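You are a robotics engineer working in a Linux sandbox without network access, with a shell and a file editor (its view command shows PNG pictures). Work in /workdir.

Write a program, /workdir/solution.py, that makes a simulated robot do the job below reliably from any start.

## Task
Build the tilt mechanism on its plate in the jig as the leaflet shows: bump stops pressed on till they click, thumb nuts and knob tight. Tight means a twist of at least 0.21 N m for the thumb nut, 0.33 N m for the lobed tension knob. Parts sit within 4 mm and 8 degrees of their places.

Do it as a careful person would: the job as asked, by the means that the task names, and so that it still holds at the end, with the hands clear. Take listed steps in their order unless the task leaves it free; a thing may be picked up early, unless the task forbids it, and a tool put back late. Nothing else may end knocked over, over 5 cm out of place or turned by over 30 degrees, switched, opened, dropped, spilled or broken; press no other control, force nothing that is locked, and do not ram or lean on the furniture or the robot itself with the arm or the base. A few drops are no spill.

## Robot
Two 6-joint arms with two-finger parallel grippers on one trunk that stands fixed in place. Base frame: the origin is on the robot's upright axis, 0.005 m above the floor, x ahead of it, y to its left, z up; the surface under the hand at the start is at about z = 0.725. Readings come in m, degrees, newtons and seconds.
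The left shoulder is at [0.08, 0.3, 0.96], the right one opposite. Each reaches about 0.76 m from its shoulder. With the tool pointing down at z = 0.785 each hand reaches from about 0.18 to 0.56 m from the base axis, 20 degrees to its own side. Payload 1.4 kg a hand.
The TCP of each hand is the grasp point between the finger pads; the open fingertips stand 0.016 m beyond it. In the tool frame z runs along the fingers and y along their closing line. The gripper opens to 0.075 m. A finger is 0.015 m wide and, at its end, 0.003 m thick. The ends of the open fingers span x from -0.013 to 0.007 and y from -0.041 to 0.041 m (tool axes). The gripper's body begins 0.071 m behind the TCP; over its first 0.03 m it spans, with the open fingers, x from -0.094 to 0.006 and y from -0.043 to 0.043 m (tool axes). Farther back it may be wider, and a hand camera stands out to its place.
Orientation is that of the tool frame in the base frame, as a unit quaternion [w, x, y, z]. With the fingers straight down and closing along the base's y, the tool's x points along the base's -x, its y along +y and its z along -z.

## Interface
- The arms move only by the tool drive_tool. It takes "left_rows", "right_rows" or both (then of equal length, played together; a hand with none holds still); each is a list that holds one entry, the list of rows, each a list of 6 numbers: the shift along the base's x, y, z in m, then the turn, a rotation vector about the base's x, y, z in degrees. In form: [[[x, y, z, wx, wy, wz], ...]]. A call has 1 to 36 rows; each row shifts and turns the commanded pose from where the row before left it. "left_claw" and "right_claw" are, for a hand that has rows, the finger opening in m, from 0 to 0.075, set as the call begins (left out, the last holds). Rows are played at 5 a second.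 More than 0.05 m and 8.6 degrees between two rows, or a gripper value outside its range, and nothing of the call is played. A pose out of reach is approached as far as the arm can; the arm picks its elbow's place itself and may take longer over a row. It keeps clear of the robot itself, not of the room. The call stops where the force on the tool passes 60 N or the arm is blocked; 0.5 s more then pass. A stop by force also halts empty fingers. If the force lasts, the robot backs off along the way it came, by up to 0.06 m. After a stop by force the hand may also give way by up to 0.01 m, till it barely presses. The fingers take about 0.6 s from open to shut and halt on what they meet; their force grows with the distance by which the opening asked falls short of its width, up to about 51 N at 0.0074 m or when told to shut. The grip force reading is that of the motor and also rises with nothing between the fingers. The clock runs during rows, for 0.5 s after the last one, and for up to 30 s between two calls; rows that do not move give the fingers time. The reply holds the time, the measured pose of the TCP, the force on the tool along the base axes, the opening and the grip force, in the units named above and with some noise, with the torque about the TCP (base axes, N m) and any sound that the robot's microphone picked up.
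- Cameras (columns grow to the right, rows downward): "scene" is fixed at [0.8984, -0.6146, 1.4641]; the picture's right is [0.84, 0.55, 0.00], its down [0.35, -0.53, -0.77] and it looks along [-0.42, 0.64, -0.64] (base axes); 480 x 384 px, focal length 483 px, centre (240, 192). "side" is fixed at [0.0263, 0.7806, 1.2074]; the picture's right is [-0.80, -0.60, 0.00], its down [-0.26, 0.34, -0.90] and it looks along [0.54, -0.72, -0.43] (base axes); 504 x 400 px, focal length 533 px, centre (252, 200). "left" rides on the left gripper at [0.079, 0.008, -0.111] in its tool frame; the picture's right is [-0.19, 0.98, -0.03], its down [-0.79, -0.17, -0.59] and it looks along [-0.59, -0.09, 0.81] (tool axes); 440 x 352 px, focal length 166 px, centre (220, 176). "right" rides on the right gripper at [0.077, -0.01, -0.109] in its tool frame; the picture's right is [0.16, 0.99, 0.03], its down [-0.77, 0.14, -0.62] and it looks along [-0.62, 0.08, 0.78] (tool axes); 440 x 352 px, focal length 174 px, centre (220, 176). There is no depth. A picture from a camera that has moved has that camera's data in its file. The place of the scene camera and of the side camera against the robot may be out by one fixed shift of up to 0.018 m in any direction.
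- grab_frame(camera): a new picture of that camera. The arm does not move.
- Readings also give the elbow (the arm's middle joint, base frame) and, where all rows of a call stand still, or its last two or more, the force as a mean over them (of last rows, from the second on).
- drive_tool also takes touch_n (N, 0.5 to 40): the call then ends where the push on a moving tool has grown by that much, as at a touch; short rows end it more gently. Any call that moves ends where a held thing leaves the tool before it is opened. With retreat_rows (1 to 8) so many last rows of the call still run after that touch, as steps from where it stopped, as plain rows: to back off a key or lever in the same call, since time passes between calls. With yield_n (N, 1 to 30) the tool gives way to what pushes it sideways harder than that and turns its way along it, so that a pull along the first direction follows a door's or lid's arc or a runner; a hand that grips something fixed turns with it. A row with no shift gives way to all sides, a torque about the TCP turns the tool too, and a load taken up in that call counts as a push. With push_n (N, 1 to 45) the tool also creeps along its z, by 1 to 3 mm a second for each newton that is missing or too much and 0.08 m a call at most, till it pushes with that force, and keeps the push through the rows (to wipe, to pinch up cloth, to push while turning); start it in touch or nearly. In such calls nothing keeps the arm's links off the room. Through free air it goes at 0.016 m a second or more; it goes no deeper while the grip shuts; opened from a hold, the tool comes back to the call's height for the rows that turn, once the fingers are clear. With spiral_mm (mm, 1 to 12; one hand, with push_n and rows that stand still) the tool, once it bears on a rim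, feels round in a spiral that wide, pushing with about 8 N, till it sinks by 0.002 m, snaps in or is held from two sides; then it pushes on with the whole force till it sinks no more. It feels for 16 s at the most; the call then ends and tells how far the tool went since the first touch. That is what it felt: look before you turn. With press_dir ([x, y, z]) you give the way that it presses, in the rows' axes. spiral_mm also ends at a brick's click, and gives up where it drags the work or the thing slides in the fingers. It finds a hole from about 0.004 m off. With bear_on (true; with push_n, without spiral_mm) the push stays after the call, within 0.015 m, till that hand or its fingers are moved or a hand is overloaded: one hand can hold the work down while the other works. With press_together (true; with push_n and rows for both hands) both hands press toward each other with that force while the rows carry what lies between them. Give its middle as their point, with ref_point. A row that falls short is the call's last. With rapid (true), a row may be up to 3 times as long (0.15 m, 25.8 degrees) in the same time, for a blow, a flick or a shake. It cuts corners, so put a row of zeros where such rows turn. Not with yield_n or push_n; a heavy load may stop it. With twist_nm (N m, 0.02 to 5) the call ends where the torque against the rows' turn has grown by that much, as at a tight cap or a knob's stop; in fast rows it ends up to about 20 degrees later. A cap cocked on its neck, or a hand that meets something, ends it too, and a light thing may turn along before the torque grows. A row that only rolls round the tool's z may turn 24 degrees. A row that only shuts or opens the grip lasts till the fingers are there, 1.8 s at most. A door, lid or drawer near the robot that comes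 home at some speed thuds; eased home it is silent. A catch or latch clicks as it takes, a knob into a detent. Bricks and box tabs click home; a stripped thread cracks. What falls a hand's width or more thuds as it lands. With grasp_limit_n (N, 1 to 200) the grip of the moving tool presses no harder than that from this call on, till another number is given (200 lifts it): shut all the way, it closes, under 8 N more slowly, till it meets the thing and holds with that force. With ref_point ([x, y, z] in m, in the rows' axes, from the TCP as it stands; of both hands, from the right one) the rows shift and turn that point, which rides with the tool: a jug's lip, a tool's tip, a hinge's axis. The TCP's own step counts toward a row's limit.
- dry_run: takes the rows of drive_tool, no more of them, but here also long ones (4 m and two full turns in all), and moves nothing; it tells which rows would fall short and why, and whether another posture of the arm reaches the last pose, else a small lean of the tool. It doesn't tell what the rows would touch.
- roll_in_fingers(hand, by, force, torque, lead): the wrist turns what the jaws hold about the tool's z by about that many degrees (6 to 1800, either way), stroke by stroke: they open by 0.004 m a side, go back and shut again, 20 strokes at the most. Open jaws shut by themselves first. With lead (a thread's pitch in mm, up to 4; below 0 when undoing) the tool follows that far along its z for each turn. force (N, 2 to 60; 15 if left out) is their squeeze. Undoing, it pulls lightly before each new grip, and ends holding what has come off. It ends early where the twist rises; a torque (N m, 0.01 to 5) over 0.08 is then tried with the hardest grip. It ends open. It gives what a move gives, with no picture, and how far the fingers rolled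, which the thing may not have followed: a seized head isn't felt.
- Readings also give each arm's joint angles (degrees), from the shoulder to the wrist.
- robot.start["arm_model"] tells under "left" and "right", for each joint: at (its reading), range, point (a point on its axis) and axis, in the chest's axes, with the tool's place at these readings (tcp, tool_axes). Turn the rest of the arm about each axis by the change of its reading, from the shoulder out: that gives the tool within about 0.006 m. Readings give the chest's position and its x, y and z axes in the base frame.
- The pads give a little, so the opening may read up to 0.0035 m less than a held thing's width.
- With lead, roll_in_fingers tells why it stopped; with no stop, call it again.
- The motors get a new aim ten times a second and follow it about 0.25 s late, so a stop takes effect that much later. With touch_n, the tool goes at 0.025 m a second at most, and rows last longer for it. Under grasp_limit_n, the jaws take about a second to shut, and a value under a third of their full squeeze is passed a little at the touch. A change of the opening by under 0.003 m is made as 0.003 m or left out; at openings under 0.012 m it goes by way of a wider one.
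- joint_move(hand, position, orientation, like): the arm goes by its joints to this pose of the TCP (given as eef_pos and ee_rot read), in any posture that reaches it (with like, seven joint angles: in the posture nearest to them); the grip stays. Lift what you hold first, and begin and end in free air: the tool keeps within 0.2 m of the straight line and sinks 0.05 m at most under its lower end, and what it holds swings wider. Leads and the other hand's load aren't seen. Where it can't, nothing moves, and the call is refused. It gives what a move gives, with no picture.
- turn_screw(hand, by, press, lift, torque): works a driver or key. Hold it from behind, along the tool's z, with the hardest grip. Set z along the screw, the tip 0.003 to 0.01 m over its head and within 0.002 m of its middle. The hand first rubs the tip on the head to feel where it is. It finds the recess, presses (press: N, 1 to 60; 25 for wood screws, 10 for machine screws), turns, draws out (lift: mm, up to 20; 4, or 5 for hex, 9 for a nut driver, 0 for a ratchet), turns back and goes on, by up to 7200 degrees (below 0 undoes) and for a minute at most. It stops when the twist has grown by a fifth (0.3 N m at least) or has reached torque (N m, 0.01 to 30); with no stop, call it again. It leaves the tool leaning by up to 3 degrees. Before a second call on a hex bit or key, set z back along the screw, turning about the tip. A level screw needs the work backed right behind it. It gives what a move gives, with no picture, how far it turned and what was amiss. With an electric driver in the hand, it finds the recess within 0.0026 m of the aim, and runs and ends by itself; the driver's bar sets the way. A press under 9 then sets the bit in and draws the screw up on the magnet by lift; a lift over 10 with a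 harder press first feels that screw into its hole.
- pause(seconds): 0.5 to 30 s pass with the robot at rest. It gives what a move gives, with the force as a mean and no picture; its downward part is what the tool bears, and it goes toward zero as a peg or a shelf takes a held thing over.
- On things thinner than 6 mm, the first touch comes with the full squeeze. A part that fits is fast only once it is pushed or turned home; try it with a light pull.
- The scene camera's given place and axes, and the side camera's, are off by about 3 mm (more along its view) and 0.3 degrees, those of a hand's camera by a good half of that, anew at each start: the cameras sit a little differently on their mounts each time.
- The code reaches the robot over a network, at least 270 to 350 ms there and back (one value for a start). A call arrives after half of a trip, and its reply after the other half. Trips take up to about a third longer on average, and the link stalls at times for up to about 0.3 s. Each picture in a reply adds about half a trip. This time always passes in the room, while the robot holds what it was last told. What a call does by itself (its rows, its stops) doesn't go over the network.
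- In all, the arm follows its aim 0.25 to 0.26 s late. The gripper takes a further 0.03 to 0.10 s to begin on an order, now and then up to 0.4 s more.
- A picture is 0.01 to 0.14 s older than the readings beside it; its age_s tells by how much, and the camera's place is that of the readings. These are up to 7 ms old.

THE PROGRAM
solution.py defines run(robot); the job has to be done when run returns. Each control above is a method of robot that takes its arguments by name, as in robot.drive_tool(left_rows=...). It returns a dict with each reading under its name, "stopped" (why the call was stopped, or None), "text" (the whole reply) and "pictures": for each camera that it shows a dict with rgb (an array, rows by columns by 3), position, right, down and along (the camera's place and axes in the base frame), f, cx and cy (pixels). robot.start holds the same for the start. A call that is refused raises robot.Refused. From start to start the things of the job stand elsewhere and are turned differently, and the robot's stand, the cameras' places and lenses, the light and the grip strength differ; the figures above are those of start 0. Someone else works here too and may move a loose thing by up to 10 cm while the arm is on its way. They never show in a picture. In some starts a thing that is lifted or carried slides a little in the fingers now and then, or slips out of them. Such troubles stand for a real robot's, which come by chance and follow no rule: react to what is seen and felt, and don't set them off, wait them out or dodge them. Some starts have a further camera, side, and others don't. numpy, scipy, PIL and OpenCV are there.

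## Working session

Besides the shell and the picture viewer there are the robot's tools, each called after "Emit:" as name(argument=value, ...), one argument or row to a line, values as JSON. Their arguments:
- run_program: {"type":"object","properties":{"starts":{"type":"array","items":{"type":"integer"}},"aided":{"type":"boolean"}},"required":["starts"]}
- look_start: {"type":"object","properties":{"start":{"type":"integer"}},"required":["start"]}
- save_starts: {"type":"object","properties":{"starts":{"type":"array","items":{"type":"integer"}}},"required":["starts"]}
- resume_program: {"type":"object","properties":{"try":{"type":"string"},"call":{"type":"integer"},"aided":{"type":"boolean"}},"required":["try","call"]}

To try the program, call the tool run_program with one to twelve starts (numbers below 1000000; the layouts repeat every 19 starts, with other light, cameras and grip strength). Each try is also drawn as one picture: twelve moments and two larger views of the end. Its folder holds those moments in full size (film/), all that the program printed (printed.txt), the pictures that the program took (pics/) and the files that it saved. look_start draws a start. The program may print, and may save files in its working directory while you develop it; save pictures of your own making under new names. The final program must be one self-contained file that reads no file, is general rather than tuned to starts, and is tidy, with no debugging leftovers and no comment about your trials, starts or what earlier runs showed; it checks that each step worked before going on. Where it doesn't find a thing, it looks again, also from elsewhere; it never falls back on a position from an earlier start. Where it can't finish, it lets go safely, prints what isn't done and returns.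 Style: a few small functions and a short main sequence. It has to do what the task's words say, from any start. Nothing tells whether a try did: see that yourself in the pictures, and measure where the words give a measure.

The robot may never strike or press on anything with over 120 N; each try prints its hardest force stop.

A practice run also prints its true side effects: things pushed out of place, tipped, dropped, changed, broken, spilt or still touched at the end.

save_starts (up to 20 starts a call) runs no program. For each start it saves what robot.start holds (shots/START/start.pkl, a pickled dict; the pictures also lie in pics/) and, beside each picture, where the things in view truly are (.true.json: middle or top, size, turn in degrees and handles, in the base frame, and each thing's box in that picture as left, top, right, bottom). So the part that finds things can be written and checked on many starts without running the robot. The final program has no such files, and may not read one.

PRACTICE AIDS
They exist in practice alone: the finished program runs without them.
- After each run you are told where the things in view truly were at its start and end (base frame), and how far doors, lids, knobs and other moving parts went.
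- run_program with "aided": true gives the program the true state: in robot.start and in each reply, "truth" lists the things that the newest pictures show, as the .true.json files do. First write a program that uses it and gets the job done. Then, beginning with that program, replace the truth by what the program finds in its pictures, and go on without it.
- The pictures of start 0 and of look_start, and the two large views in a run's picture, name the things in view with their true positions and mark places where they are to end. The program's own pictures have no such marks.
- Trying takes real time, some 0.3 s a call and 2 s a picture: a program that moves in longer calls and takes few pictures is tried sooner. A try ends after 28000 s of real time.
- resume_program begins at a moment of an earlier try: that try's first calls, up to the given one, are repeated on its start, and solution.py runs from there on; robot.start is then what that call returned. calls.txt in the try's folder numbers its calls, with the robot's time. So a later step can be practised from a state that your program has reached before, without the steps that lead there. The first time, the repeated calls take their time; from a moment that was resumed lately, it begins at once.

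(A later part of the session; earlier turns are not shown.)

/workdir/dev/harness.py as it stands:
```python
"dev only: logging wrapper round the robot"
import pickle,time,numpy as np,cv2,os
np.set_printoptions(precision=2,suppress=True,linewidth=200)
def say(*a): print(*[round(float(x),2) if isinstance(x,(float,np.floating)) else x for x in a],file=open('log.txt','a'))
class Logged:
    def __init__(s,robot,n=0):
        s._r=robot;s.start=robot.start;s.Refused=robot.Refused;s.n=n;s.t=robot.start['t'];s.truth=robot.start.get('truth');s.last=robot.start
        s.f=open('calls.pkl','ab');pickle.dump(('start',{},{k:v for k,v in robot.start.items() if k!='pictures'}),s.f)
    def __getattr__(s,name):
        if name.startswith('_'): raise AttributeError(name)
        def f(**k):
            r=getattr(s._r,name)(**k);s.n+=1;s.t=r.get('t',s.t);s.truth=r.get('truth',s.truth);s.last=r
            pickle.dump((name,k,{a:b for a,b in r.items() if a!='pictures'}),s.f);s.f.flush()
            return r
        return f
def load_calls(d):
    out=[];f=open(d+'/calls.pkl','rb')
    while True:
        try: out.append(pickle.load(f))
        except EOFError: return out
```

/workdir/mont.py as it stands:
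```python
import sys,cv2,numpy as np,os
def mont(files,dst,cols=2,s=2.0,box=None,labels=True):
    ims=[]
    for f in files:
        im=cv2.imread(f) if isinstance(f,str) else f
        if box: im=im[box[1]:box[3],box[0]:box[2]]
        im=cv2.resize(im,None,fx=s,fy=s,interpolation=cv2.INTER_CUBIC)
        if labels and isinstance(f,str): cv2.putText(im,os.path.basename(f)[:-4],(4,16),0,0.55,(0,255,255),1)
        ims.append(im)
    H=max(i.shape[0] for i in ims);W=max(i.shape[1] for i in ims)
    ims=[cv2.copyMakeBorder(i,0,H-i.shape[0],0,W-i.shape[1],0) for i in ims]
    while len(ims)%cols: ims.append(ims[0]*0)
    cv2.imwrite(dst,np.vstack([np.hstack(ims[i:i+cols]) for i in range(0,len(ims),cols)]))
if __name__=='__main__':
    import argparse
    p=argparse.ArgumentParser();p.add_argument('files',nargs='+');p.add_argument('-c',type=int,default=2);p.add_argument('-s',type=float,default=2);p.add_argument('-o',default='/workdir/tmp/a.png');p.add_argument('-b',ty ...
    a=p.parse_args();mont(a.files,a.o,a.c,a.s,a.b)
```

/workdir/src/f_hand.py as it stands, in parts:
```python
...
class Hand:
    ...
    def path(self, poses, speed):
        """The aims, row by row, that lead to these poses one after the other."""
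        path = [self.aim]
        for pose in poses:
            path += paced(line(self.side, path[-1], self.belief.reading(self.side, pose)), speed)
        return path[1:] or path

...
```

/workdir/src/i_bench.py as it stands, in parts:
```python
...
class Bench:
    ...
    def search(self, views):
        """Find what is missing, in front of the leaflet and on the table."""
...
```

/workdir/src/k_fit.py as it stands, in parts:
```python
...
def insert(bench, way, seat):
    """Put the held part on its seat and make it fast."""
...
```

View /workdir/runs/013_start0/film.png

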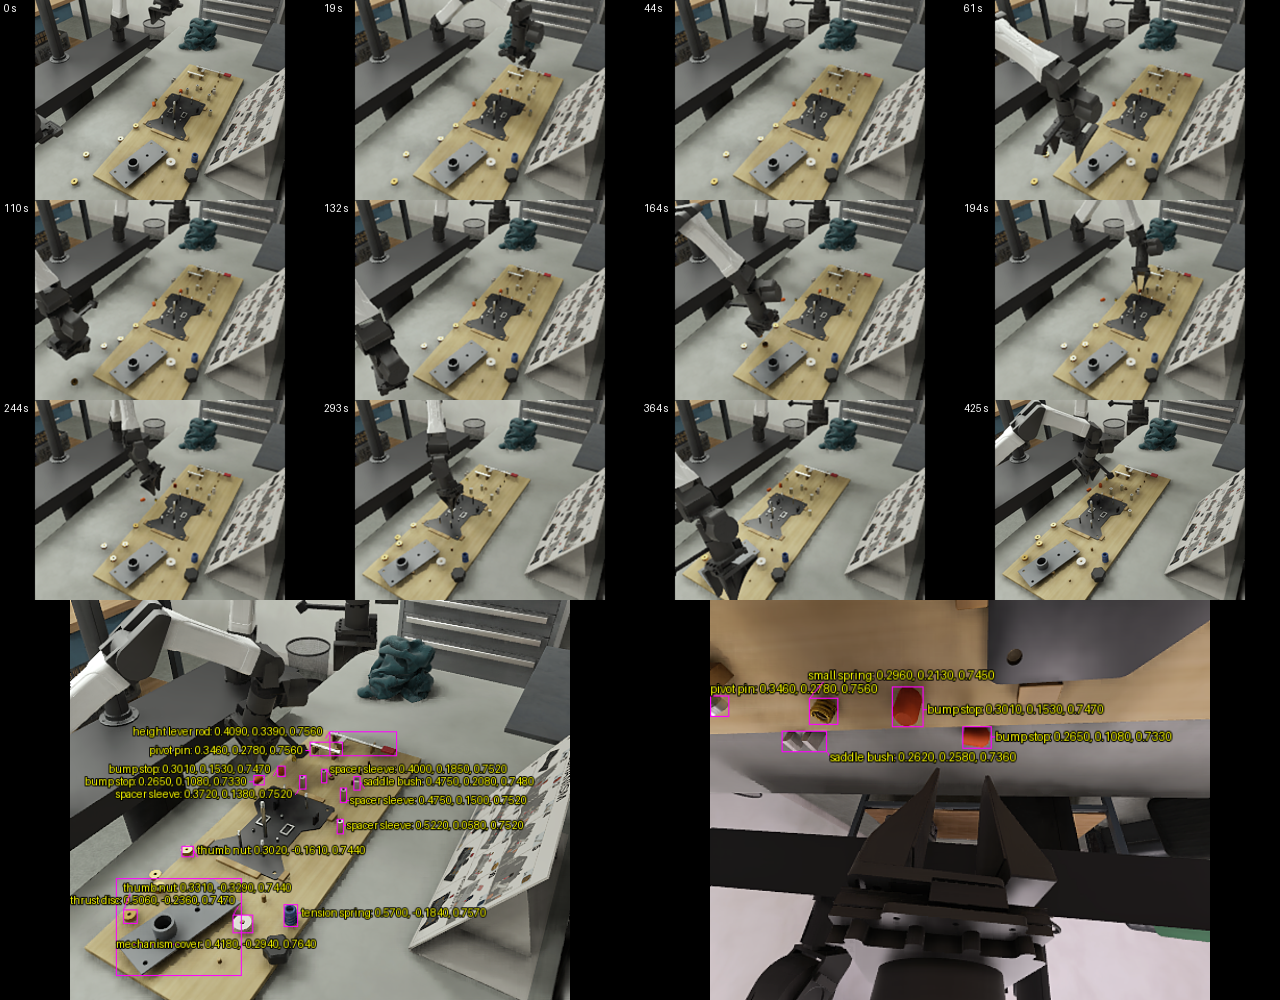

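```bash
cd /workdir && sed -i 's/        if .> start_thread. in l/        if len(w)<5: continue\n&/' dev/tw && dev/tw 013_start3 013_start21 013_start25 013_start27 | cut -c1-900; W=150 dev/lg 013_start27 418 459 '> take|> let_go|< twist' | head -60
```

```text
 013_start3 536 left Seat(thumb nut 28. 88. 38.: l 27.5,87.8,44.9; p 28.5,87.9,45.2; t 27.7,87.7,44.1; l 27.7,87.8,44.2; l 27.5,88.6,45.2; 
    T |z55.3 13 12 12 14 -1 6 |z54.9 17 31 30 39 => s0.64 [ 0.07 -0.69  3.59 -0.37 -1.18 -2.38])

 013_start3 583 left Seat(thumb nut -28. 88. 38.: l -28.3,86.9,44.7; p -27.3,88.3,45.1; t -27.1,89.2,44.2; l -27.7,88.3,44.3; l -28.1,90.2,44.8; 
    T |z55.3 10 17 13 8 8 10 |z56.7 15 16 12 15 10 6 |z56.2 19 21 17 7 0 3 |z56. 13 21 13 17 8 13 |z55.9 19 14 13 16 8 7 |z55.3 25 22 18 12 6 10 |z55.2 25 25 46 => s0.57 [ 0.23 -0.08  0.73 -0.06 -1.2   2.52])

 013_start3 681 right Seat(thumb nut 28. -80. 38.: l 28.5,-80.,44.2; p 27.9,-80.7,44.2; t 27.9,-80.7,44.2; 
 013_start21 418 left Seat(thumb nut 28. 88. 38.: l 30.2,85.7,46.4; p 30.8,84.5,46.7; t 28.6,87.3,43.5; l 28.7,87.2,43.8; l 28.3,88.6,44.9; 
    T |z56.8 5 15 15 6 9 4 |z55.6 1 13 9 11 13 9 |z55.6 7 6 7 6 5 6 |z55.2 0 4 8 9 3 8 |z55.9 16 8 8 6 7 -4 |z55.7 2 3 6 3 -7 -1 |z55.8 0 2 4 3 -5 2 |z55.4 0 0 -3 -2 -5 2 |z55.5 -1 -4 4 -3 -8 0 |z55.9 1 62 => s0.54 [ 0.88 -0.55 -0.32 -1.1  -1.96 -3.96])

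 013_start21 543 right Seat(thumb nut -28. 88. 38.: l -25.4,90.6,47.3; p -25.1,90.3,47.3; t -29.2,88.2,47.1; l -27.7,89.7,47.8; l -27.9,87.6,55.6; t -29.2,87.8,53.9; l -25.,90.3,47.5; p -24.3,90.1,47.2; t -27.6,87.3,43.8; l -28.2,88.2,44.1; l -28.3,86.6,44.4; 
    T |z57. 6 12 11 4 2 12 |z54.5 9 17 16 15 1 11 |z54.9 13 20 12 16 9 5 |z55.4 27 19 18 17 1 11 |z54.6 16 16 16 19 14 12 |z55.4 13 15 21 23 16 20 10 15 24 20 15 
 013_start25 427 left Seat(thumb nut 28. 88. 38.: l 28.9,86.9,46.1; p 28.5,86.4,45.6; t 31.6,90.6,45.2; l 30.6,89.4,45.6; l 26.8,88.1,51.9; t 26.6,89.,52.8; l 28.3,88.,45.3; p 27.8,88.8,41.7; t 26.1,87.2,40.5; l 27.6,88.3,41.3; l 26.4,88.8,41.7; 
    T 10 19 15 16 17 15 13 |z55.3 22 20 17 19 12 18 15 18 20 18 14 20 19 12 9 15 18 17 18 25 10 26 25 14 21 22 16 |z54.7 20 19 21 19 24 28 |z54.6 23 17 21 21 30 74 => s0.68 [-0.26 -0.05  0.43 -1.66  1.06 -0.06])

 013_start25 535 right Seat(thumb nut -28. 88. 38.: l -28.9,87.6,43.2; p -28.4,86.9,43.1; t -28.8,88.8,41.5; l -28.7,89.1,42.4; l -28.1,88.3,43.5; 
    T |z55. 9 10 |z58.2 28 14 |z55.8 17 34 |z57.1 6 2 |z56.3 7 12 |z53.3 12 16 |z54.1 10 12 |z55.4 
 013_start27 352 left Seat(thumb nut 28. 88. 38.: l 27.,87.4,44.2; p 27.3,87.8,44.2; t 27.8,87.6,42.7; l 27.9,88.2,43.4; l 27.1,88.5,44.1; 
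    T 11 24 20 19 21 12 15 |z55.6 17 24 22 22 12 13 |z55.7 18 24 24 24 19 20 14 18 24 24 26 45 => s0.65 [ 0.02 -1.7   1.65 -2.55 -0.65  0.28])

 013_start27 417 left Seat(thumb nut -28. 88. 38.: l -28.4,87.6,44.5; p -28.,88.6,44.6; t -27.8,88.1,43.4; l -28.,89.1,43.6; l -28.7,87.3,44.4; 
    T 15 30 24 30 22 22 23 19 23 31 30 22 28 30 17 37 => s0.61 [1.27 1.88 1.07 1.68 0.54 2.46])

 013_start27 471 right Seat(thumb nut 28. -80. 38.: l 28.4,-80.2,45.9; p 28.5,-79.4,46.4; t 27.9,-79.5,45.5; l 27.8,-79.3,45.7; l 27.3,-80.1,45.7; 
    T |z57.2 19 9 7 |z54.9 18 12 16 |z57.2 13 18 18 |z56.8 17 15 13 |z55.1 21 17 19 |z54.9 22 22 22 |z56.1 17 23 24 13 26 22 27 14 21 23 26 15 26 24 27 19 28 33 28 16 32 28 28 19 31 30 37 
 418 914 look 110 [-1.29 -0.2 0.05 0.04 -0.1 0.07]
 418 914 < feel_hold (0.48 0.34 [-0.09 -0.1 -0.02 0 -0.5 0])
 419 916 l glide 7r [-29.6 87.7 69.4] err [-1.5 0.2 -0.4 0.2 0.2 0.1] F [1 -1 -0] gap 20.3 part [-29.6 88.3 49.6] t0.3 
 420 919 l glide 7r [-29.4 86.9 68.7] err [-1.3 -0.6 -1.1 -0.1 0 0] F [1 0 -1] gap 20.3 part [-29.3 87.4 48.9] t0.1 
 421 921 l glide 7r [-27.8 87.6 69.6] err [0.3 0.1 -0.2 -0.1 0 0] F [0 0 -0] gap 20.3 part [-27.7 88.1 49.8] t0.1 
 422 923 l land 9r [-28.5 87.2 64.3] err [-0.4 -0.3 2.5 -0.3 -0.3 0.1] F [2 0 2] gap 20.0 part [-28.4 87.6 44.5] t0.4 
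 423 926 l press5 11r [-28.2 88.1 64.4] err [-0.2 0.7 2.6 -0.3 -0.3 0.1] F [2 -1 2] gap 20.0 part [-28 88.6 44.6] t0.4 
 424 934 l twist 33r [-27.4 88.5 63.2] err [0.1 0.2 0.3 -0.2 -0.2 0.2] F [4 -4 3] gap 20.0 Tz 0.08 part [-27.8 88.1 43.4] t0.3 
 425 936 l land 4r [-27.5 89.4 63.4] err [0.1 1.1 0.4 -0.1 0.1 -0.1] F [-4 3 -2] gap 20.0 part [-28 89.1 43.6] t0.1 
 426 938 l land 8r [-28.1 87.6 64.1] err [-0.6 -0.7 -9.8 -0.2 0.4 -0.3] F [-1 2 -3] gap 20.0 part [-28.7 87.3 44.4] t0.5 
 427 940 l go 3r [-27.8 88.2 63.8] err [-0.3 0 -0.6 -0.3 0.2 -0.2] F [4 -2 -0] gap 20.0 part [-28.3 87.8 44] t0.4 
 427 940 < start_thread True
 427 940 > tighten left Seat(thumb nut [-28 88 38]) 
 428 941 l go 3r [-27.9 88 62.7] err [-0.4 -0.3 -1.7 -0.4 0 -0.1] F [0 -1 -0] gap 32.5 
 429 949 l twist 33r [-30.2 86.5 55.5] err [-2.2 -1.5 -1.5 -0.3 0.2 -0.3] F [6 -3 -2] gap 32.5 Tz -0.05 
 430 951 l glide 7r [-29.6 87.2 56.2] err [-1.6 -0.8 -0.8 0.1 0.1 -0.2] F [0 0 0] gap 32.5 
 431 953 l go 4r [-29.1 88.1 55.8] err [-1.1 0.1 -1.2 0 0 0] F [-2 1 1] gap 20.3 
 432 953 look 93 [0.19 0.13 0.41 -0.03 0.05 -0.04]
 433 956 l twist 8r [-28.3 88.8 55.9] err [-0.3 0.8 -1.1 0.1 -0.1 0.7] F [-2 0 1] gap 20.3 Tz 0.07 
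 434 958 l twist 8r [-28.2 88.9 56] err [-0.2 0.9 -1 -0.3 0 0.5] F [-3 2 -0] gap 20.3 Tz 0.04 
 435 960 l twist 7r [-27.9 88.7 55.9] err [0.1 0.7 -1.1 -0.1 -0.2 0.8] F [-2 1 0] gap 20.3 Tz 0.01 
 436 963 l twist 7r [-27.3 89.8 55.8] err [0.7 1.8 -1.2 -0.4 0 0.6] F [-6 3 -0] gap 20.0 Tz 0.09 
 437 965 l twist 7r [-27 88.6 55.7] err [1 0.6 -1.3 -0.5 0 0.5] F [2 -2 2] gap 20.0 Tz 0.04 
 438 967 l twist 7r [-27.2 88.8 55.6] err [0.8 0.8 -1.4 -0.2 0 0.5] F [3 -3 -0] gap 20.0 Tz 0.05 
 439 969 l go 3r [-27.7 88.6 55] err [0.3 0.6 -2 -0.3 0.1 0.4] F [2 -2 -0] gap 32.5 
 440 976 l twist 33r [-28.3 88.5 55.8] err [-0.3 0.5 -1.2 0 0.3 0.2] F [-3 3 0] gap 32.5 Tz -0.10 
 441 978 l glide 7r [-28.7 87.9 56.3] err [-0.7 -0.1 -0.7 0 0 0.3] F [1 0 0] gap 32.5 
 442 980 l go 4r [-28.3 88.5 56.2] err [-0.3 0.5 -0.8 0 0 0.3] F [-1 1 -0] gap 20.3 
 443 983 l twist 8r [-28.5 88.8 56.1] err [-0.5 0.8 -0.9 -0.1 0.1 0.4] F [-4 1 0] gap 20.3 Tz 0.06 
 444 985 l twist 8r [-28.6 89.5 56] err [-0.6 1.5 -1 -0.2 0.1 1] F [-9 4 0] gap 20.3 Tz 0.11 
 445 988 l twist 7r [-27.8 89.1 55.8] err [0.2 1.1 -1.2 -0.2 0.1 0.9] F [2 -2 1] gap 20.0 Tz 0.04 
 446 990 l twist 7r [-27 90 56] err [1 2 -1 -0.3 0 0.6] F [2 -2 -0] gap 20.0 Tz 0.08 
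 447 992 l twist 7r [-26.8 88.9 55.7] err [1.2 0.9 -1.3 -0.2 0.4 0.9] F [2 -2 1] gap 20.0 Tz 0.04 
 448 994 l twist 7r [-26.6 89.3 55.5] err [1.4 1.3 -1.5 -0.3 0.3 1] F [0 0 0] gap 20.0 Tz 0.01 
 449 996 l go 3r [-26.7 89.3 55.5] err [1.3 1.3 -1.5 -0.3 0.3 0.7] F [2 -2 -1] gap 32.5 
 450 1003 l twist 33r [-28.1 89.5 56.7] err [-0.1 1.5 -0.3 -0.1 0.3 0.2] F [1 -1 -3] gap 32.5 Tz -0.04 
 451 1006 l glide 7r [-25.8 89 57.7] err [2.2 1 0.7 -0.2 -0.3 0.3] F [1 0 0] gap 32.5 
 452 1008 l glide 7r [-28.1 87.7 57.9] err [-0.1 -0.3 0.9 -0.1 0.1 0.2] F [-1 1 0] gap 32.5 
 453 1010 l go 4r [-27.7 87.9 58] err [0.3 -0.1 1 -0.1 0 0.2] F [0 0 0] gap 20.0 
 454 1012 l twist 8r [-28.1 88.2 58] err [-0.1 0.2 1 -0.2 -0.4 1.1] F [-2 0 -0] gap 20.0 Tz 0.04 
 455 1013 l go 1r [-27.5 89.2 58.2] err [0.6 1 1.2 -0.1 -0.1 0.3] F [3 -2 -0] gap 20.0 
 456 1015 l go 3r [-27.9 88.9 58] err [0.2 0.7 1 0 0 0.1] F [0 0 0] gap 30.6 
 457 1018 l land 9r [-29 89 80.4] err [-0.9 0.8 -2.6 0 0.2 0.4] F [-5 2 -0] gap 30.6 
 458 1019 l go 1r [-29.1 89 95.3] err [-1 0.8 -2.7 0.1 0.1 0.4] F [2 -1 -1] gap 46.4 
 459 1019 look 108 [-1.31 -0.96 -0.27 0.06 0 -0.15]
 459 1019 < move_part True
 459 1019 < fit (nut[-28 88 44.5] t0 h-175 s0.61 [1.27 1.88 1.07 1.68 0.54 2.46])
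 459 1019 > fit Seat(thumb nut [28 -80 38])
 459 1019 > move_part nut[-93.9 -381.2 6.6] t1 h1 s0.81 Seat(thumb nut [28 -80 38])
 459 1019 < plan (Way(right c1.9 w22 at[-93 -382 20] lean-4 hd-36 ->[28 -80 38] t0) True)
```

```bash
cd /workdir && cat > tmp/q.py <<'E'
import sys,re
for s in(3,21,25,27):
    o=[]
    for l in open(f'runs/013_start{s}/log.txt'):
        if '> tighten' in l: o.append('\n%d T'%s)
        m=re.search(r'twist (\d+)r \[(.*?)\] err \[(.*?)\] F \[(.*?)\] gap (\S+) Tz (\S+)',l)
        if m and 'part' not in l:
            if float(m[5])>25: o.append('|(%d)'%(100*float(m[6])))
            else: o.append('%d/%.1f'%(100*float(m[6]),float(m[3].split()[5])))
    print(' '.join(o))
E
python3 tmp/q.py; python3 - <<'E'
import sys;sys.path.insert(0,'/workdir/dev')
from data import *
L=load_calls('/workdir/runs/013_start21')
print(L[526][2]['text'][:1500]);print(L[525][2]['text'][:900])
E
```

```text
3 T |(-8) 7/0.5 10/0.5 6/0.6 11/0.7 5/0.1 2/0.4 |(-6) 4/0.7 17/1.6 21/1.7 32/2.4 
3 T |(-6) 10/0.3 10/0.8 3/0.6 8/0.6 6/0.7 6/0.8 |(-1) 4/0.7 5/0.7 6/0.5 7/0.8 -2/0.6 6/0.5 |(-6) 4/0.7 -1/0.7 3/0.7 5/0.4 -1/0.1 -2/0.1 |(-4) 5/0.1 6/0.7 7/0.3 4/0.6 1/0.2 6/0.4 |(-6) 7/0.6 5/0.4 9/0.3 5/0.6 13/0.4 -5/0.1 |(-7) 7/0.7 2/0.5 3/0.5 7/0.2 9/0.1 3/0.3 |(-9) 5/0.4 9/0.7 25/2.0

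21 T |(-2) 8/0.4 10/0.9 5/0.8 6/0.2 5/0.5 9/0.2 |(-4) 4/-0.1 6/0.5 6/0.3 3/0.5 8/0.8 5/0.3 |(-3) 9/0.5 6/0.4 6/0.3 12/0.4 4/0.2 8/0.3 |(-5) 5/-0.1 3/0.3 4/0.4 2/0.5 7/0.1 7/0.5 |(-1) 0/0.9 2/0.5 4/0.6 11/0.6 3/0.4 9/-0.1 |(0) 9/0.6 1/0.5 8/0.7 6/0.5 5/-0.2 3/0.2 |(-3) 8/0.4 7/0.5 7/0.6 6/0.5 2/0.0 6/0.4 |(-2) 7/0.6 7/0.2 8/0.1 9/0.4 0/-0.1 9/0.5 |(-7) 7/0.4 3/0.1 4/0.6 8/0.4 3/-0.1 7/0.5 |(-2) 9/0.3 48/3.9 
21 T |(-2) 4/0.2 6/0.4 1/0.3 11/0.1 10/0.1 8/0.4 |(-6) 4/0.2 2/0.7 3/0.6 10/0.7 9/-0.1 7/0.4 |(2) 4/0.6 6/0.9 5/0.4 8/0.7 0/0.3 7/0.1 |(1) 5/1.1 5/0.7 5/0.6 3/0.5 7/-0.3 2/0.2 |(1) 1/0.6 6/0.6 1/0.6 4/0.7 0/0.3 3/0.1 |(-9) 3/0.3 -1/0.3 5/0.6 6/0.7 2/0.4 12/0.6 |(-3) 4/0.3 1/0.8 9/0.6 7/0.3 7/36.3

25 T |(4) 8/0.5 9/0.5 6/0.5 5/0.6 5/0.3 1/0.2 |(0) 6/0.5 9/0.8 5/0.4 3/0.5 8/0.2 -1/0.4 |(-4) 9/0.2 0/0.5 -1/0.5 9/0.2 7/0.5 8/0.2 |(-6) 1/-0.0 10/0.5 8/0.5 8/0.3 7/0.5 8/0.6 |(-5) 0/0.7 -2/0.9 6/0.3 -1/0.6 9/0.7 14/0.2 |(-1) 8/0.5 4/0.5 5/0.5 11/0.3 2/0.7 3/0.7 |(-2) 0/0.4 6/0.2 8/0.7 8/0.3 17/0.9 44/3.1 
25 T |(-8) 5/0.5 3/0.3 |(-4) 5/1.4 11/0.8 |(-7) 3/0.9 24/1.6 |(-3) 6/0.2 6/0.1 |(-1) 3/0.3 3/0.6 |(-5) 6/0.7 1/0.9 |(-8) 0/0.6 4/0.6 |(-9) -1/42.1

27 T |(-8) 3/0.7 7/0.6 5/0.7 7/0.7 6/0.3 8/0.4 |(-12) 7/0.5 8/0.8 7/0.9 7/0.8 9/0.3 8/0.1 |(-5) 8/0.6 3/0.9 7/0.9 10/0.9 6/0.7 8/0.4 |(-10) 9/0.1 4/0.5 6/0.6 5/0.6 16/1.7 
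27 T |(-5) 7/0.7 4/0.5 1/0.8 9/0.6 4/0.5 5/0.5 |(-10) 6/0.4 11/1.0 4/0.9 8/0.6 4/0.9 1/1.0 |(-4) 4/1.1 
27 T |(-9) 6/0.8 2/0.4 9/0.3 |(-5) 4/0.9 2/0.6 7/0.8 |(-1) 2/0.6 4/0.8 -6/0.6 |(-4) 0/0.8 2/0.5 7/0.3 |(-2) -1/0.8 5/0.4 6/0.5 |(-3) 11/0.8 9/0.8 9/0.7 |(-3) 7/0.4 4/0.8 5/0.8 |(-2) 4/0.8 1/0.6 0/0.8 |(0) 12/0.5 2/0.7 8/0.6 |(-4) 4/0.4 7/0.5 8/0.6 |(-9) 7/0.6 6/0.9 9/0.7 |(-5) 0/0.9 0/0.6 7/0.7 |(-5) 7/0.7 3/0.8 7/1.0
t: 1174.1
left_eef_pos: [0.3967, 0.0666, 0.8077]
left_ee_rot: [0.017, -0.36, 0.932, -0.018]
left_force: [-4.9, 1.7, -0.8]
left_ft_torque: [-0.15, -0.27, 0.09]
left_gripper_width: 0.0208
left_grip_force: 54.6
left_joint angles: [29.0, 39.0, 0.0, 92.4, 45.8, 90.2, 71.2]
left_elbow: [0.223, 0.2099, 1.165]
right_eef_pos: [0.2565, -0.4268, 0.9396]
right_ee_rot: [-0.03, 0.264, 0.964, 0.008]
right_force: [2.1, 0.1, 0.3]
right_ft_torque: [0.0, -0.01, -0.01]
right_gripper_width: 0.0455
right_grip_force: 0.1
right_joint angles: [-32.3, 5.4, 0.0, 108.9, 69.3, 90.2, -1.7]
right_elbow: [0.0979, -0.324, 1.2231]
left joints allow a turn about the tool's z of: [200.0, -40.0]
chest position: [-0.0001, -0.0001, 0.96]
chest axes: [[1.0, 0.0, 0.0], [0.0, 1.0, 0.0], [0.0, 0.0, 1.0]]
taken
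```

```bash
cd /workdir && W=150 dev/lg 013_start18 554 610 '> take|> let_go|feel_hold' | head -30; grep -n "found sleeve\| jig " runs/013_start18/log.txt | cut -c1-100;  grep  "found spring\| jig " runs/013_start7/log.txt | cut -c1-100; grep -c snap runs/013_*/log.txt; grep -h -B1 snap runs/013_*/log.txt | grep -v "^--" | awk '{print $4}' | tr '\n' ' '; grep -c click_home runs/013_*/log.txt | tr '\n' ' '; python3 mont.py runs/013_start18/film/00* runs/013_start18/film/11* runs/013_start30/film/00* runs/013_start30/film/11* runs/013_start7/film/00* runs/013_start7/film/11* -c 3 -s 1.1
```

```text
 554 1156 look 151 [-0.18 0.05 -0.36 0.03 0.03 -0.02]
 554 1156 < move_part True
 554 1156 < fit (sleeve[-28 88 19] t0 h45 s0.55 [-0.03 0.08 1.94 -0.4 -0.69 0.48])
 554 1156 > fit Seat(spacer sleeve [28 88 4])
 554 1156 > move_part sleeve[170.6 388.4 5.4] t93 h92 s0.45 Seat(spacer sleeve [28 88 4])
 554 1156 < plan (Way(left c4.6 w14 at[171 377 17] lean44 hd-268 ->[-65 191 30] t177) False)
 555 1159 l cross 1r [-29 87.3 75.7] err [-1.1 -0.6 -1.3 0.1 0.2 0.2] F [0 1 -1] gap 37.9 
 556 1164 l glide 25r [171.2 376.4 57.9] err [0.1 -0.4 0.6 -0.1 -0.3 0] F [12 -3 -2] gap 37.9 
 557 1164 look 34 [-0.78 -3.17 -0.78 -0.07 0.06 -0.07]
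 557 1164 < locate (0.13 [170.7 373.3 6.3] t93.1)
 557 1164 ! FAILED find_under the spacer sleeve is not where it was
 557 1164 ! FAILED take the spacer sleeve is not where it was
 557 1164 < move_part False
 557 1164 > survey 
 610 1245 jig [384.7 -0.18 746.31 -4.42 0.99]
 610 1245 found cover[-8 -251.9 27.2] t0 h157 s0.76
 610 1245 found knob[123.1 -322.7 15.8] t1 h42 s0.89
 610 1245 found disc[90.1 -234.9 10.2] t2 h1 s0.76
 610 1245 found spring[142.9 -4.5 20.1] t2 h1 s0.80
 610 1245 found nut[-91.7 -3 6.2] t1 h0 s0.83
 610 1245 found nut[-94.2 -195.4 6.6] t1 h0 s0.81
 610 1245 found nut[-91.9 -375.8 6.8] t1 h-0 s0.75
 610 1245 found nut[42.1 -380.3 6.5] t2 h3 s0.72
 610 1245 found sleeve[327.9 41.9 -3.1] t88 h97 s0.54
 610 1245 > move_part sleeve[327.9 41.9 -3.1] t88 h97 s0.54 Seat(spacer sleeve [28 88 4])
 610 1245 < plan (Way(none) False)
 610 1245 < move_part False
 610 1245 > move_part sleeve[327.9 41.9 -3.1] t88 h97 s0.54 Seat(spacer sleeve [28 88 4])
 610 1245 < plan (Way(none) False)
 610 1245 < move_part False
2:  54    82 jig [495.94 -47.64 751.14   0.76   0.99]
18:  54    82   found sleeve[ 23.8 282.5  14.9] t1 h0 s0.71
19:  54    82   found sleeve[ -2.2 143.6  14.7] t0 h6 s0.63
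20:  54    82   found sleeve[105.3 109.1  15.2] t0 h-1 s0.60
21:  54    82   found sleeve[218.4  59.   -4.6] t89 h91 s0.45
508: 246   479 jig [384.94   0.99 746.06  -4.2    0.99]
523: 246   479   found sleeve[105.7 108.7  15.2] t0 h-2 s0.70
524: 246   479   found sleeve[ 24.4 282.5  15.6] t0 h-0 s0.65
525: 246   479   found sleeve[ -1.7 143.6  15.2] t0 h-0 s0.64
526: 246   479   found sleeve[170.6 388.4   5.4] t93 h92 s0.45
990: 610  1245  jig [384.7   -0.18 746.31  -4.42   0.99]
999: 610  1245    found sleeve[327.9  41.9  -3.1] t88 h97 s0.54
  54    85 jig [ 493.17 -116.32  737.58   -7.14    0.94]
  54    85   found spring[160.5 125.4  19.1] t5 h-1 s0.78
  54    85   found spring[179.8 324.5   6.9] t2 h-4 s0.40
 245   484 jig [402.05  -0.24 733.98  -8.61   0.94]
 245   484   found spring[160.4 124.6  19.6] t1 h-3 s0.69
 245   484   found spring[288.6 245.3  -5.7] t89 h78 s0.42
runs/013_start0/log.txt:0
runs/013_start10/log.txt:2
runs/013_start18/log.txt:2
runs/013_start21/log.txt:0
runs/013_start25/log.txt:0
runs/013_start27/log.txt:0
runs/013_start3/log.txt:2
runs/013_start30/log.txt:0
runs/013_start4/log.txt:2
runs/013_start7/log.txt:0
land land land land land land land press15 land press15 land press15 land press15 press15 press22 runs/013_start0/log.txt:0 runs/013_start10/log.txt:0 runs/013_start18/log.txt:0 runs/013_start21/log.txt:0 runs/013_start25/log.txt:0 runs/013_start27/log.txt:0 runs/013_start3/log.txt:0 runs/013_start30/log.txt:0 runs/013_start4/log.txt:0 runs/013_start7/log.txt:2 
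```

View /workdir/tmp/a.png

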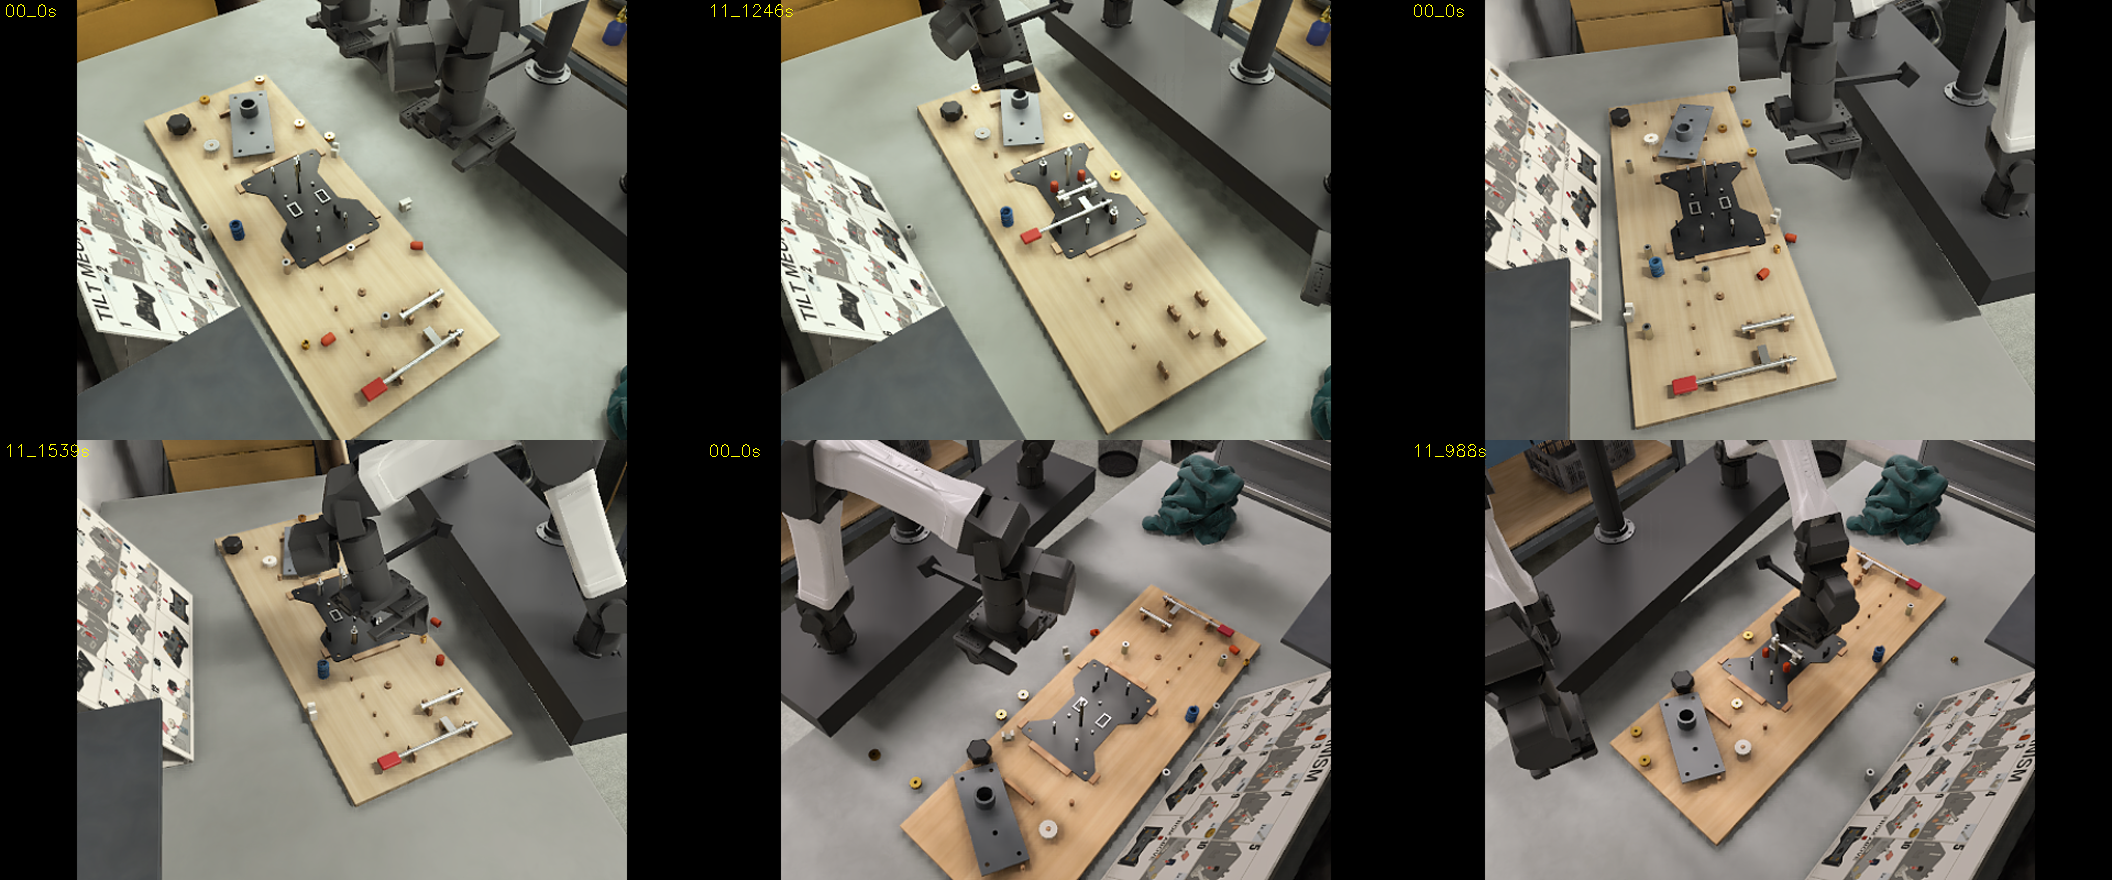

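```bash
cd /workdir && W=170 dev/lg 013_start7 254 279 '> take|> let_go|look ' | head -40; W=170 dev/lg 013_start7 310 329 '> take|> let_go|look ' | head -40
```

```text
 254 523 l glide 11r [-98.2 140.5 44.1] err [0.2 -0.8 -0.3 0.1 0 -0.1] F [2 0 -0] gap 12.0 part [-98.1 140.7 24.1] t0.3 
 254 523 > insert Way(left c1.1 w16 at[-98 141 19] lean-0 hd60 ->[30 -32 4] t0) Seat(bump stop [30 -32 4])
 255 528 l glide 20r [30.2 -31.1 43.9] err [0.3 1 -2.1 -0.1 0 0] F [1 -2 0] gap 14.8 part [30.4 -31.1 23.9] t0.1 
 255 528 > slide_on left Seat(bump stop [30 -32 4]) [30 -32 4] t0.0
 256 528 < feel_hold (0.33 0.68 [0.3 -0.02 -0.38 0.02 1.38 0])
 257 531 l glide 7r [29.1 -32.6 35.6] err [-0.6 -0.4 -1.1 0.1 0.1 -0.1] F [-4 4 -0] gap 14.8 part [29.3 -32.3 15.9] t0.1 
 258 534 l land 9r [32.8 -32.9 33.5] err [3.1 -0.7 4.9 -0.4 -0.5 0.3] F [2 -2 1] gap 14.8 part [33.3 -32.8 13.9] t0.6 
 259 537 l press10 13r [32.4 -33 33.4] err [2.7 -0.8 4.7 -0.5 -0.3 0.4] F [-2 0 0] gap 14.8 part [32.8 -33 13.7] t0.6 
 260 539 l go 3r [28.7 -30.6 36.4] err [-1 1.6 -4.2 0.1 0.5 0.2] F [0 1 -0] gap 14.8 part [28.8 -30.4 16.8] t0.5 
 261 541 l glide 7r [30.4 -32 37.1] err [0.7 0.2 0.5 0 -0.2 0.3] F [2 -2 0] gap 14.8 part [30.7 -31.8 17.5] t0.2 
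 262 544 l land 9r [30.2 -32 28.9] err [0.5 0.2 0.3 -0.1 0 0] F [2 -1 0] gap 14.8 part [30.4 -31.8 9.3] t0.1 
 263 546 l land 6r [30.8 -32.1 24.8] err [1.1 0.1 5.2 -0.2 -0.1 -0.2] F [1 -2 2] gap 14.8 part [31.1 -32 5.2] t0.2 
 264 550 l press15 15r [30.2 -32.8 24.3] err [0.5 -0.6 4.7 -0.4 0.3 -0.2] F [-1 2 1] gap 14.8 part [30.4 -32.7 4.7] t0.5 
 265 554 l press22 19r [30 -32.6 24.4] err [0.3 -0.4 4.8 -0.4 0 0.2] F [-4 3 2] gap 14.8 part [30.3 -32.6 4.7] t0.4 
 266 554 < feel_hold (0.48 0.72 [0.08 0 -0.28 0.02 0.45 0])
 267 556 l go 1r [29.8 -32.4 25.7] err [0.1 0.1 2 0 0.1 -0.1] F [-2 2 0] gap 14.8 
 268 558 l go 3r [30.3 -31.8 25.6] err [0.6 0.7 1.9 0 0.2 0] F [-2 1 0] gap 24.4 
 269 560 l land 9r [30.7 -31.2 50.3] err [1.1 1.3 0.6 0.1 -0.1 0.3] F [9 -7 -1] gap 24.4 
 270 562 l go 1r [28.6 -31 59.8] err [-1 1.5 -4.9 0.5 0.5 0.2] F [0 -1 -1] gap 40.3 
 270 562 > click_home left Seat(bump stop [30 -32 4])
 271 564 l glide 7r [31.2 -31.8 67.1] err [1.3 0.4 0.6 0.2 -0.1 0] F [1 -1 0] gap 0.0 
 272 567 l glide 9r [30.7 -32.4 46.3] err [0.8 -0.1 0.8 -0.2 -0.1 0] F [1 -1 1] gap 0.0 
 273 569 l land 9r [33.8 -34 44.2] err [3.9 -1.8 6.7 -0.8 -0.7 0.1] F [10 -7 1] gap 0.0 
 274 574 l press20 19r [33.2 -33.6 44.2] err [3.3 -1.4 6.7 -0.5 -0.4 0.2] F [6 -5 -0] gap 0.0 
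 275 580 l press30 23r [31.3 -34.6 43.9] err [1.4 -2.4 6.4 -0.9 -0.2 0.1] F [4 -3 -0] gap 0.0 
 276 586 l press40 29r [31.1 -34.7 43.4] err [1.2 -2.5 6 -1 -0.1 0.2] F [-2 1 1] gap 0.0 
 277 594 l press48 33r [31.3 -34 43.4] err [1.4 -1.8 6 -1 -0.1 0.1] F [-11 6 2] gap 0.0 
 278 596 l go 6r [29.2 -31.4 77.8] err [-0.7 0.8 -3.7 -0.2 0.6 0] F [9 -6 -2] gap 0.0 
 279 596 < move_part True
 279 596 < fit (stop[30 -32 14.5] t0 h-15 s0.63 [-0.32 0.04 0.95 -2.58 3.39 -0.61])
 279 596 > fit Seat(bump stop [-30 -32 4])
 279 596 > move_part stop[-163.1 88.9 -4.7] t89 h-89 s0.73 Seat(bump stop [-30 -32 4])
 279 596 < plan (Way(right c3.9 w16 at[-163 83 6] lean44 hd-269 ->[130 -382 1] t9) False)
 310 670 r glide 7r [-29.9 -32.4 36.1] err [0.4 -1 -0.2 0 0.1 0] F [0 1 0] gap 14.8 part [-29.7 -33 16.8] t0.2 
 311 673 r land 9r [-31.3 -31.6 26.9] err [-1 -0.2 -1.4 0 -0.1 0.3] F [-4 -6 0] gap 14.8 part [-31 -32.2 7.6] t0.1 
 312 675 r land 6r [-30 -31.3 23] err [0.2 0.2 3.7 0 -0.1 0.2] F [-2 -1 1] gap 14.8 part [-29.7 -31.8 3.7] t0.1 
 313 679 r press15 15r [-29.8 -31.8 22.8] err [0.5 -0.4 3.5 -0.4 -0.4 0.2] F [-1 -1 2] gap 14.8 part [-29.4 -32.5 3.5] t0.6 
 314 684 r press22 19r [-29 -31.6 23.3] err [1.2 -0.1 4 -0.2 -0.3 0.2] F [4 6 -0] gap 14.8 part [-28.6 -32.2 4] t0.4 
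 315 684 < feel_hold (0.41 0.40 [-0.03 0 -0.82 -0.11 -0.17 -0.01])
 316 686 r go 1r [-30.4 -31.5 23.4] err [-0.4 0 0.9 -0.2 -0.1 0.1] F [0 1 1] gap 14.8 
 317 687 r go 3r [-30.2 -31 24] err [-0.3 0.5 1.4 -0.2 -0.1 0.1] F [-2 -1 -0] gap 24.2 
 318 690 r land 9r [-29.9 -32 48.3] err [0.1 -0.5 -0.3 -0.2 0.1 0] F [0 -1 0] gap 24.2 
 319 692 r go 1r [-31.3 -33.5 59.8] err [-1.3 -2 -3.8 -0.7 0.4 0.1] F [1 0 -1] gap 40.3 
 319 692 > click_home right Seat(bump stop [-30 -32 4])
 320 694 r glide 7r [-30.2 -31.5 66.4] err [0.3 -0.5 -0.1 -0.1 -0.1 0] F [2 2 -1] gap 0.0 
 321 696 r glide 9r [-30.2 -29.8 46.2] err [0.3 1.2 0.7 0.1 0 0] F [1 0 1] gap 0.0 
 322 699 r glide 7r [-30.5 -30.7 45.1] err [-0.1 0.4 -0.4 0.1 -0.1 0.1] F [1 2 0] gap 0.0 
 323 701 r land 9r [-28.4 -26.7 42.5] err [2.1 4.3 5 0.8 -0.6 0.2] F [-2 -4 3] gap 0.0 
 324 706 r press20 19r [-27.1 -27.2 42.7] err [3.3 3.8 5.2 0.8 -0.7 0.3] F [3 6 1] gap 0.0 
 325 712 r press30 23r [-27.6 -27.4 42.6] err [2.8 3.6 5.1 0.5 -0.8 0.1] F [-1 -1 1] gap 0.0 
 326 718 r press40 29r [-27.3 -27.1 42.7] err [3.1 4 5.2 0.8 -1 0.1] F [2 2 3] gap 0.0 
 327 726 r press48 33r [-26.9 -27.3 42.6] err [3.4 3.7 5.1 0.5 -0.8 0.1] F [0 2 2] gap 0.0 
 328 728 r go 6r [-30.6 -33.1 78.9] err [-0.2 -2.1 -2.6 -0.6 -0.2 0.1] F [0 1 -1] gap 0.0 
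 329 728 < move_part True
 329 728 < fit (stop[-30 -32 14.5] t0 h105 s0.65 [-0.08 -0.12 1.31 -0.83 0.07 0.35])
 329 728 > fit Seat(saddle bush [30 4 4])
 329 728 > move_part bush[-91.6 -147.3 11] t0 h139 s0.65 Seat(saddle bush [30 4 4])
 329 728 < plan (Way(right c0.1 w24 at[-92 -147 24] lean4 hd-41 ->[30 4 4] t0) True)
```

```bash
cd /workdir && python3 - <<'E'
import sys;sys.path.insert(0,'/workdir/dev')
from data import *
for r in sorted(glob.glob('runs/01[0-3]_*')):
    try: L=load_calls(r)
    except Exception as e: continue
    print(r[5:],[(n,l[0][:4],l[2].get('heard')) for n,l in enumerate(L) if l[2].get('heard')],[(n,l[2]['stopped'][:60]) for n,l in enumerate(L) if 'left the' in str(l[2].get('stopped'))])
E
grep -h snap runs/01[23]_*/log.txt | cut -c1-220
```

```text
010_start0 [] []
010_start10 [] []
010_start13 [] []
010_start14 [] []
010_start16 [] []
010_start18 [] []
010_start3 [] []
010_start4 [] []
010_start5 [] []
010_start7 [] []
010_start8 [] []
010_start9 [] []
011_start0 [(199, 'driv', 'snap')] []
011_start1 [(225, 'driv', 'snap')] []
011_start10 [(223, 'driv', 'snap')] [(272, 'stopped in row 6 (left hand): the held thing left the tool; ')]
011_start18 [(235, 'driv', 'snap')] []
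011_start4 [(293, 'driv', 'snap')] []
011_start5 [] []
011_start7 [(226, 'driv', 'snap')] []
012_start0 [] []
012_start1 [] []
012_start2 [] []
012_start3 [] []
012_start4 [] []
012_start5 [] []
013_start0 [] []
013_start10 [(229, 'driv', 'snap'), (250, 'driv', 'snap')] []
013_start18 [(297, 'driv', 'snap'), (324, 'driv', 'snap')] []
013_start21 [] []
013_start25 [] []
013_start27 [] []
013_start3 [(216, 'driv', 'snap'), (243, 'driv', 'snap')] []
013_start30 [] []
013_start4 [(235, 'driv', 'snap'), (257, 'driv', 'snap')] []
013_start7 [] []
 229   478     l land 6r [ 29.4 -33.   23.6] err [-0.2 -1.   2.6 -0.1 -0.6 -0.1] F [11. -8. -1.] gap 15.0 part [ 30.  -33.1   2.6] t0.6    heard: snap
 250   521     l land 6r [-31.4 -32.1  23.3] err [ 1.1  0.9  3.6 -0.2 -0.2  0.2] F [ 2. -4. -0.] gap 14.6 part [-28.8 -31.1   3.6] t0.3    heard: snap
 297   624     l land 6r [ 28.7 -32.9  23.1] err [-0.5 -0.9  4.5 -0.1  0.1  0.1] F [ 5. -5.  0.] gap 14.6 part [ 29.5 -33.    4.5] t0.1    heard: snap
 324   683    l press15 15r [-30.2 -32.9  24.7] err [ 0.5 -0.3  4.5 -0.2 -0.4  0. ] F [ 1. -2.  1.] gap 14.8 part [-29.4 -32.4   4.5] t0.4    heard: snap
 216   428    r press15 15r [ 29.3 -31.   26.6] err [-0.2  1.1  3.3  0.3 -0.3 -0.3] F [-4. -4. -1.] gap 14.9 part [ 30.  -30.8   3.3] t0.4    heard: snap
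 243   487    r press15 15r [-29.8 -32.3  24.2] err [ 0.8 -1.1  4.  -0.4 -0.3 -0.2] F [-0.  1.  3.] gap 14.8 part [-29.1 -33.2   4. ] t0.5    heard: snap
 235   498    r press15 15r [ 30.6 -32.1  22.6] err [ 0.4 -0.1  3.9  0.2 -0.2 -0.1] F [-7. -4.  1.] gap 14.9 part [ 30.5 -32.    3.8] t0.2    heard: snap
 257   549    l press22 19r [-30.5 -32.4  23.2] err [-0.   0.   3.5 -0.  -0.2 -0.1] F [-3.  4. -0.] gap 14.7 part [-29.9 -31.9   3.6] t0.2    heard: snap
```

```bash
cd /workdir && W=190 dev/lg 011_start7 218 229 '> take|> let_go|look ' | head -30; python3 - <<'E'
import cv2
im=cv2.imread('/workdir/runs/013_start7/film.png');cv2.imwrite('/workdir/tmp/b.png',cv2.resize(im[600:],None,fx=1.4,fy=1.4,interpolation=cv2.INTER_CUBIC))
E
dev/cr 013_start7 0,-32,14 60 4 256 266 279 315 329 350
```

```text
 218 433 r 7r [30.1 -31.5 30.4] err [1.2 0.5 5.5 0.4 -0.2 0] F [-2 -1 2] gap 14.8 part [31.2 -31.4 12.5] t0.5 
 219 441 r 33r [29.6 -32.5 25] err [0.7 -0.6 0.1 0 0 -0.2] F [2 2 -0] gap 14.8 part [30.7 -32.6 7.1] t0.1 
 220 443 r 4r [29.8 -32.2 22.2] err [0.8 -0.2 5.3 0.3 -0.1 -0.2] F [1 0 2] gap 14.8 part [30.9 -32.2 4.3] t0.3 
 221 445 r 10r [29.6 -31.2 19.7] err [0.6 0.8 2.8 0.6 0.3 0.1] F [-4 -3 13] gap 14.8 part [30.5 -31.1 1.8] t0.7 {'push_n': 15, 'press_dir': [0, 0, -1]} 
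 222 448 r 10r [29.8 -30.3 16.4] err [0.8 1.7 -0.5 0.9 2 0.2] F [-6 -6 26] gap 14.8 part [30.2 -30.1 -1.5] t2.2 {'push_n': 30, 'press_dir': [0, 0, -1]} 
 223 451 r 10r [28.6 -31.3 8] err [-0.5 0.8 -8.9 -0.2 4.2 0.3] F [-7 -8 40] gap 14.8 part [28.4 -31.5 -9.9] t4.2 {'push_n': 45, 'press_dir': [0, 0, -1]} 
 224 451 < feel_hold (-0.07 0.01)
 225 453 r 1r [30 -34.6 9.1] err [-0.1 0.3 -0.1 0 0 0] F [-7 -6 39] gap 14.8 part [29.6 -34.8 -9] t4.2 
 226 454 r 3r [29.7 -30.7 8.8] err [-0.3 3.9 -0.3 0.9 0.6 0.2] F [-4 -6 39] gap 24.0 part [29.2 -30.6 -9.2] t4.9 heard: snap
 227 456 r 5r [31.3 -28.7 14.9] err [1.6 2.1 -18.9 1 -1.2 0] F [-4 -3 32] gap 24.0 
 228 457 r 1r [31.6 -31.9 15.9] err [0.3 -3.2 -14 -0.7 -0.7 0.5] F [0 -2 29] gap 34.4 
 229 457 FITTED stop[27.2 -31.5 17.1] t3 h-147 s0.23 [-2.26 0.51 2.59 3.6 -1.19 -147.4]
 229 457 < plan (Way(right c1.0 w16 at[-35 -380 19] lean-4 hd-24 ->[-30 -32 4] t0) True)
```

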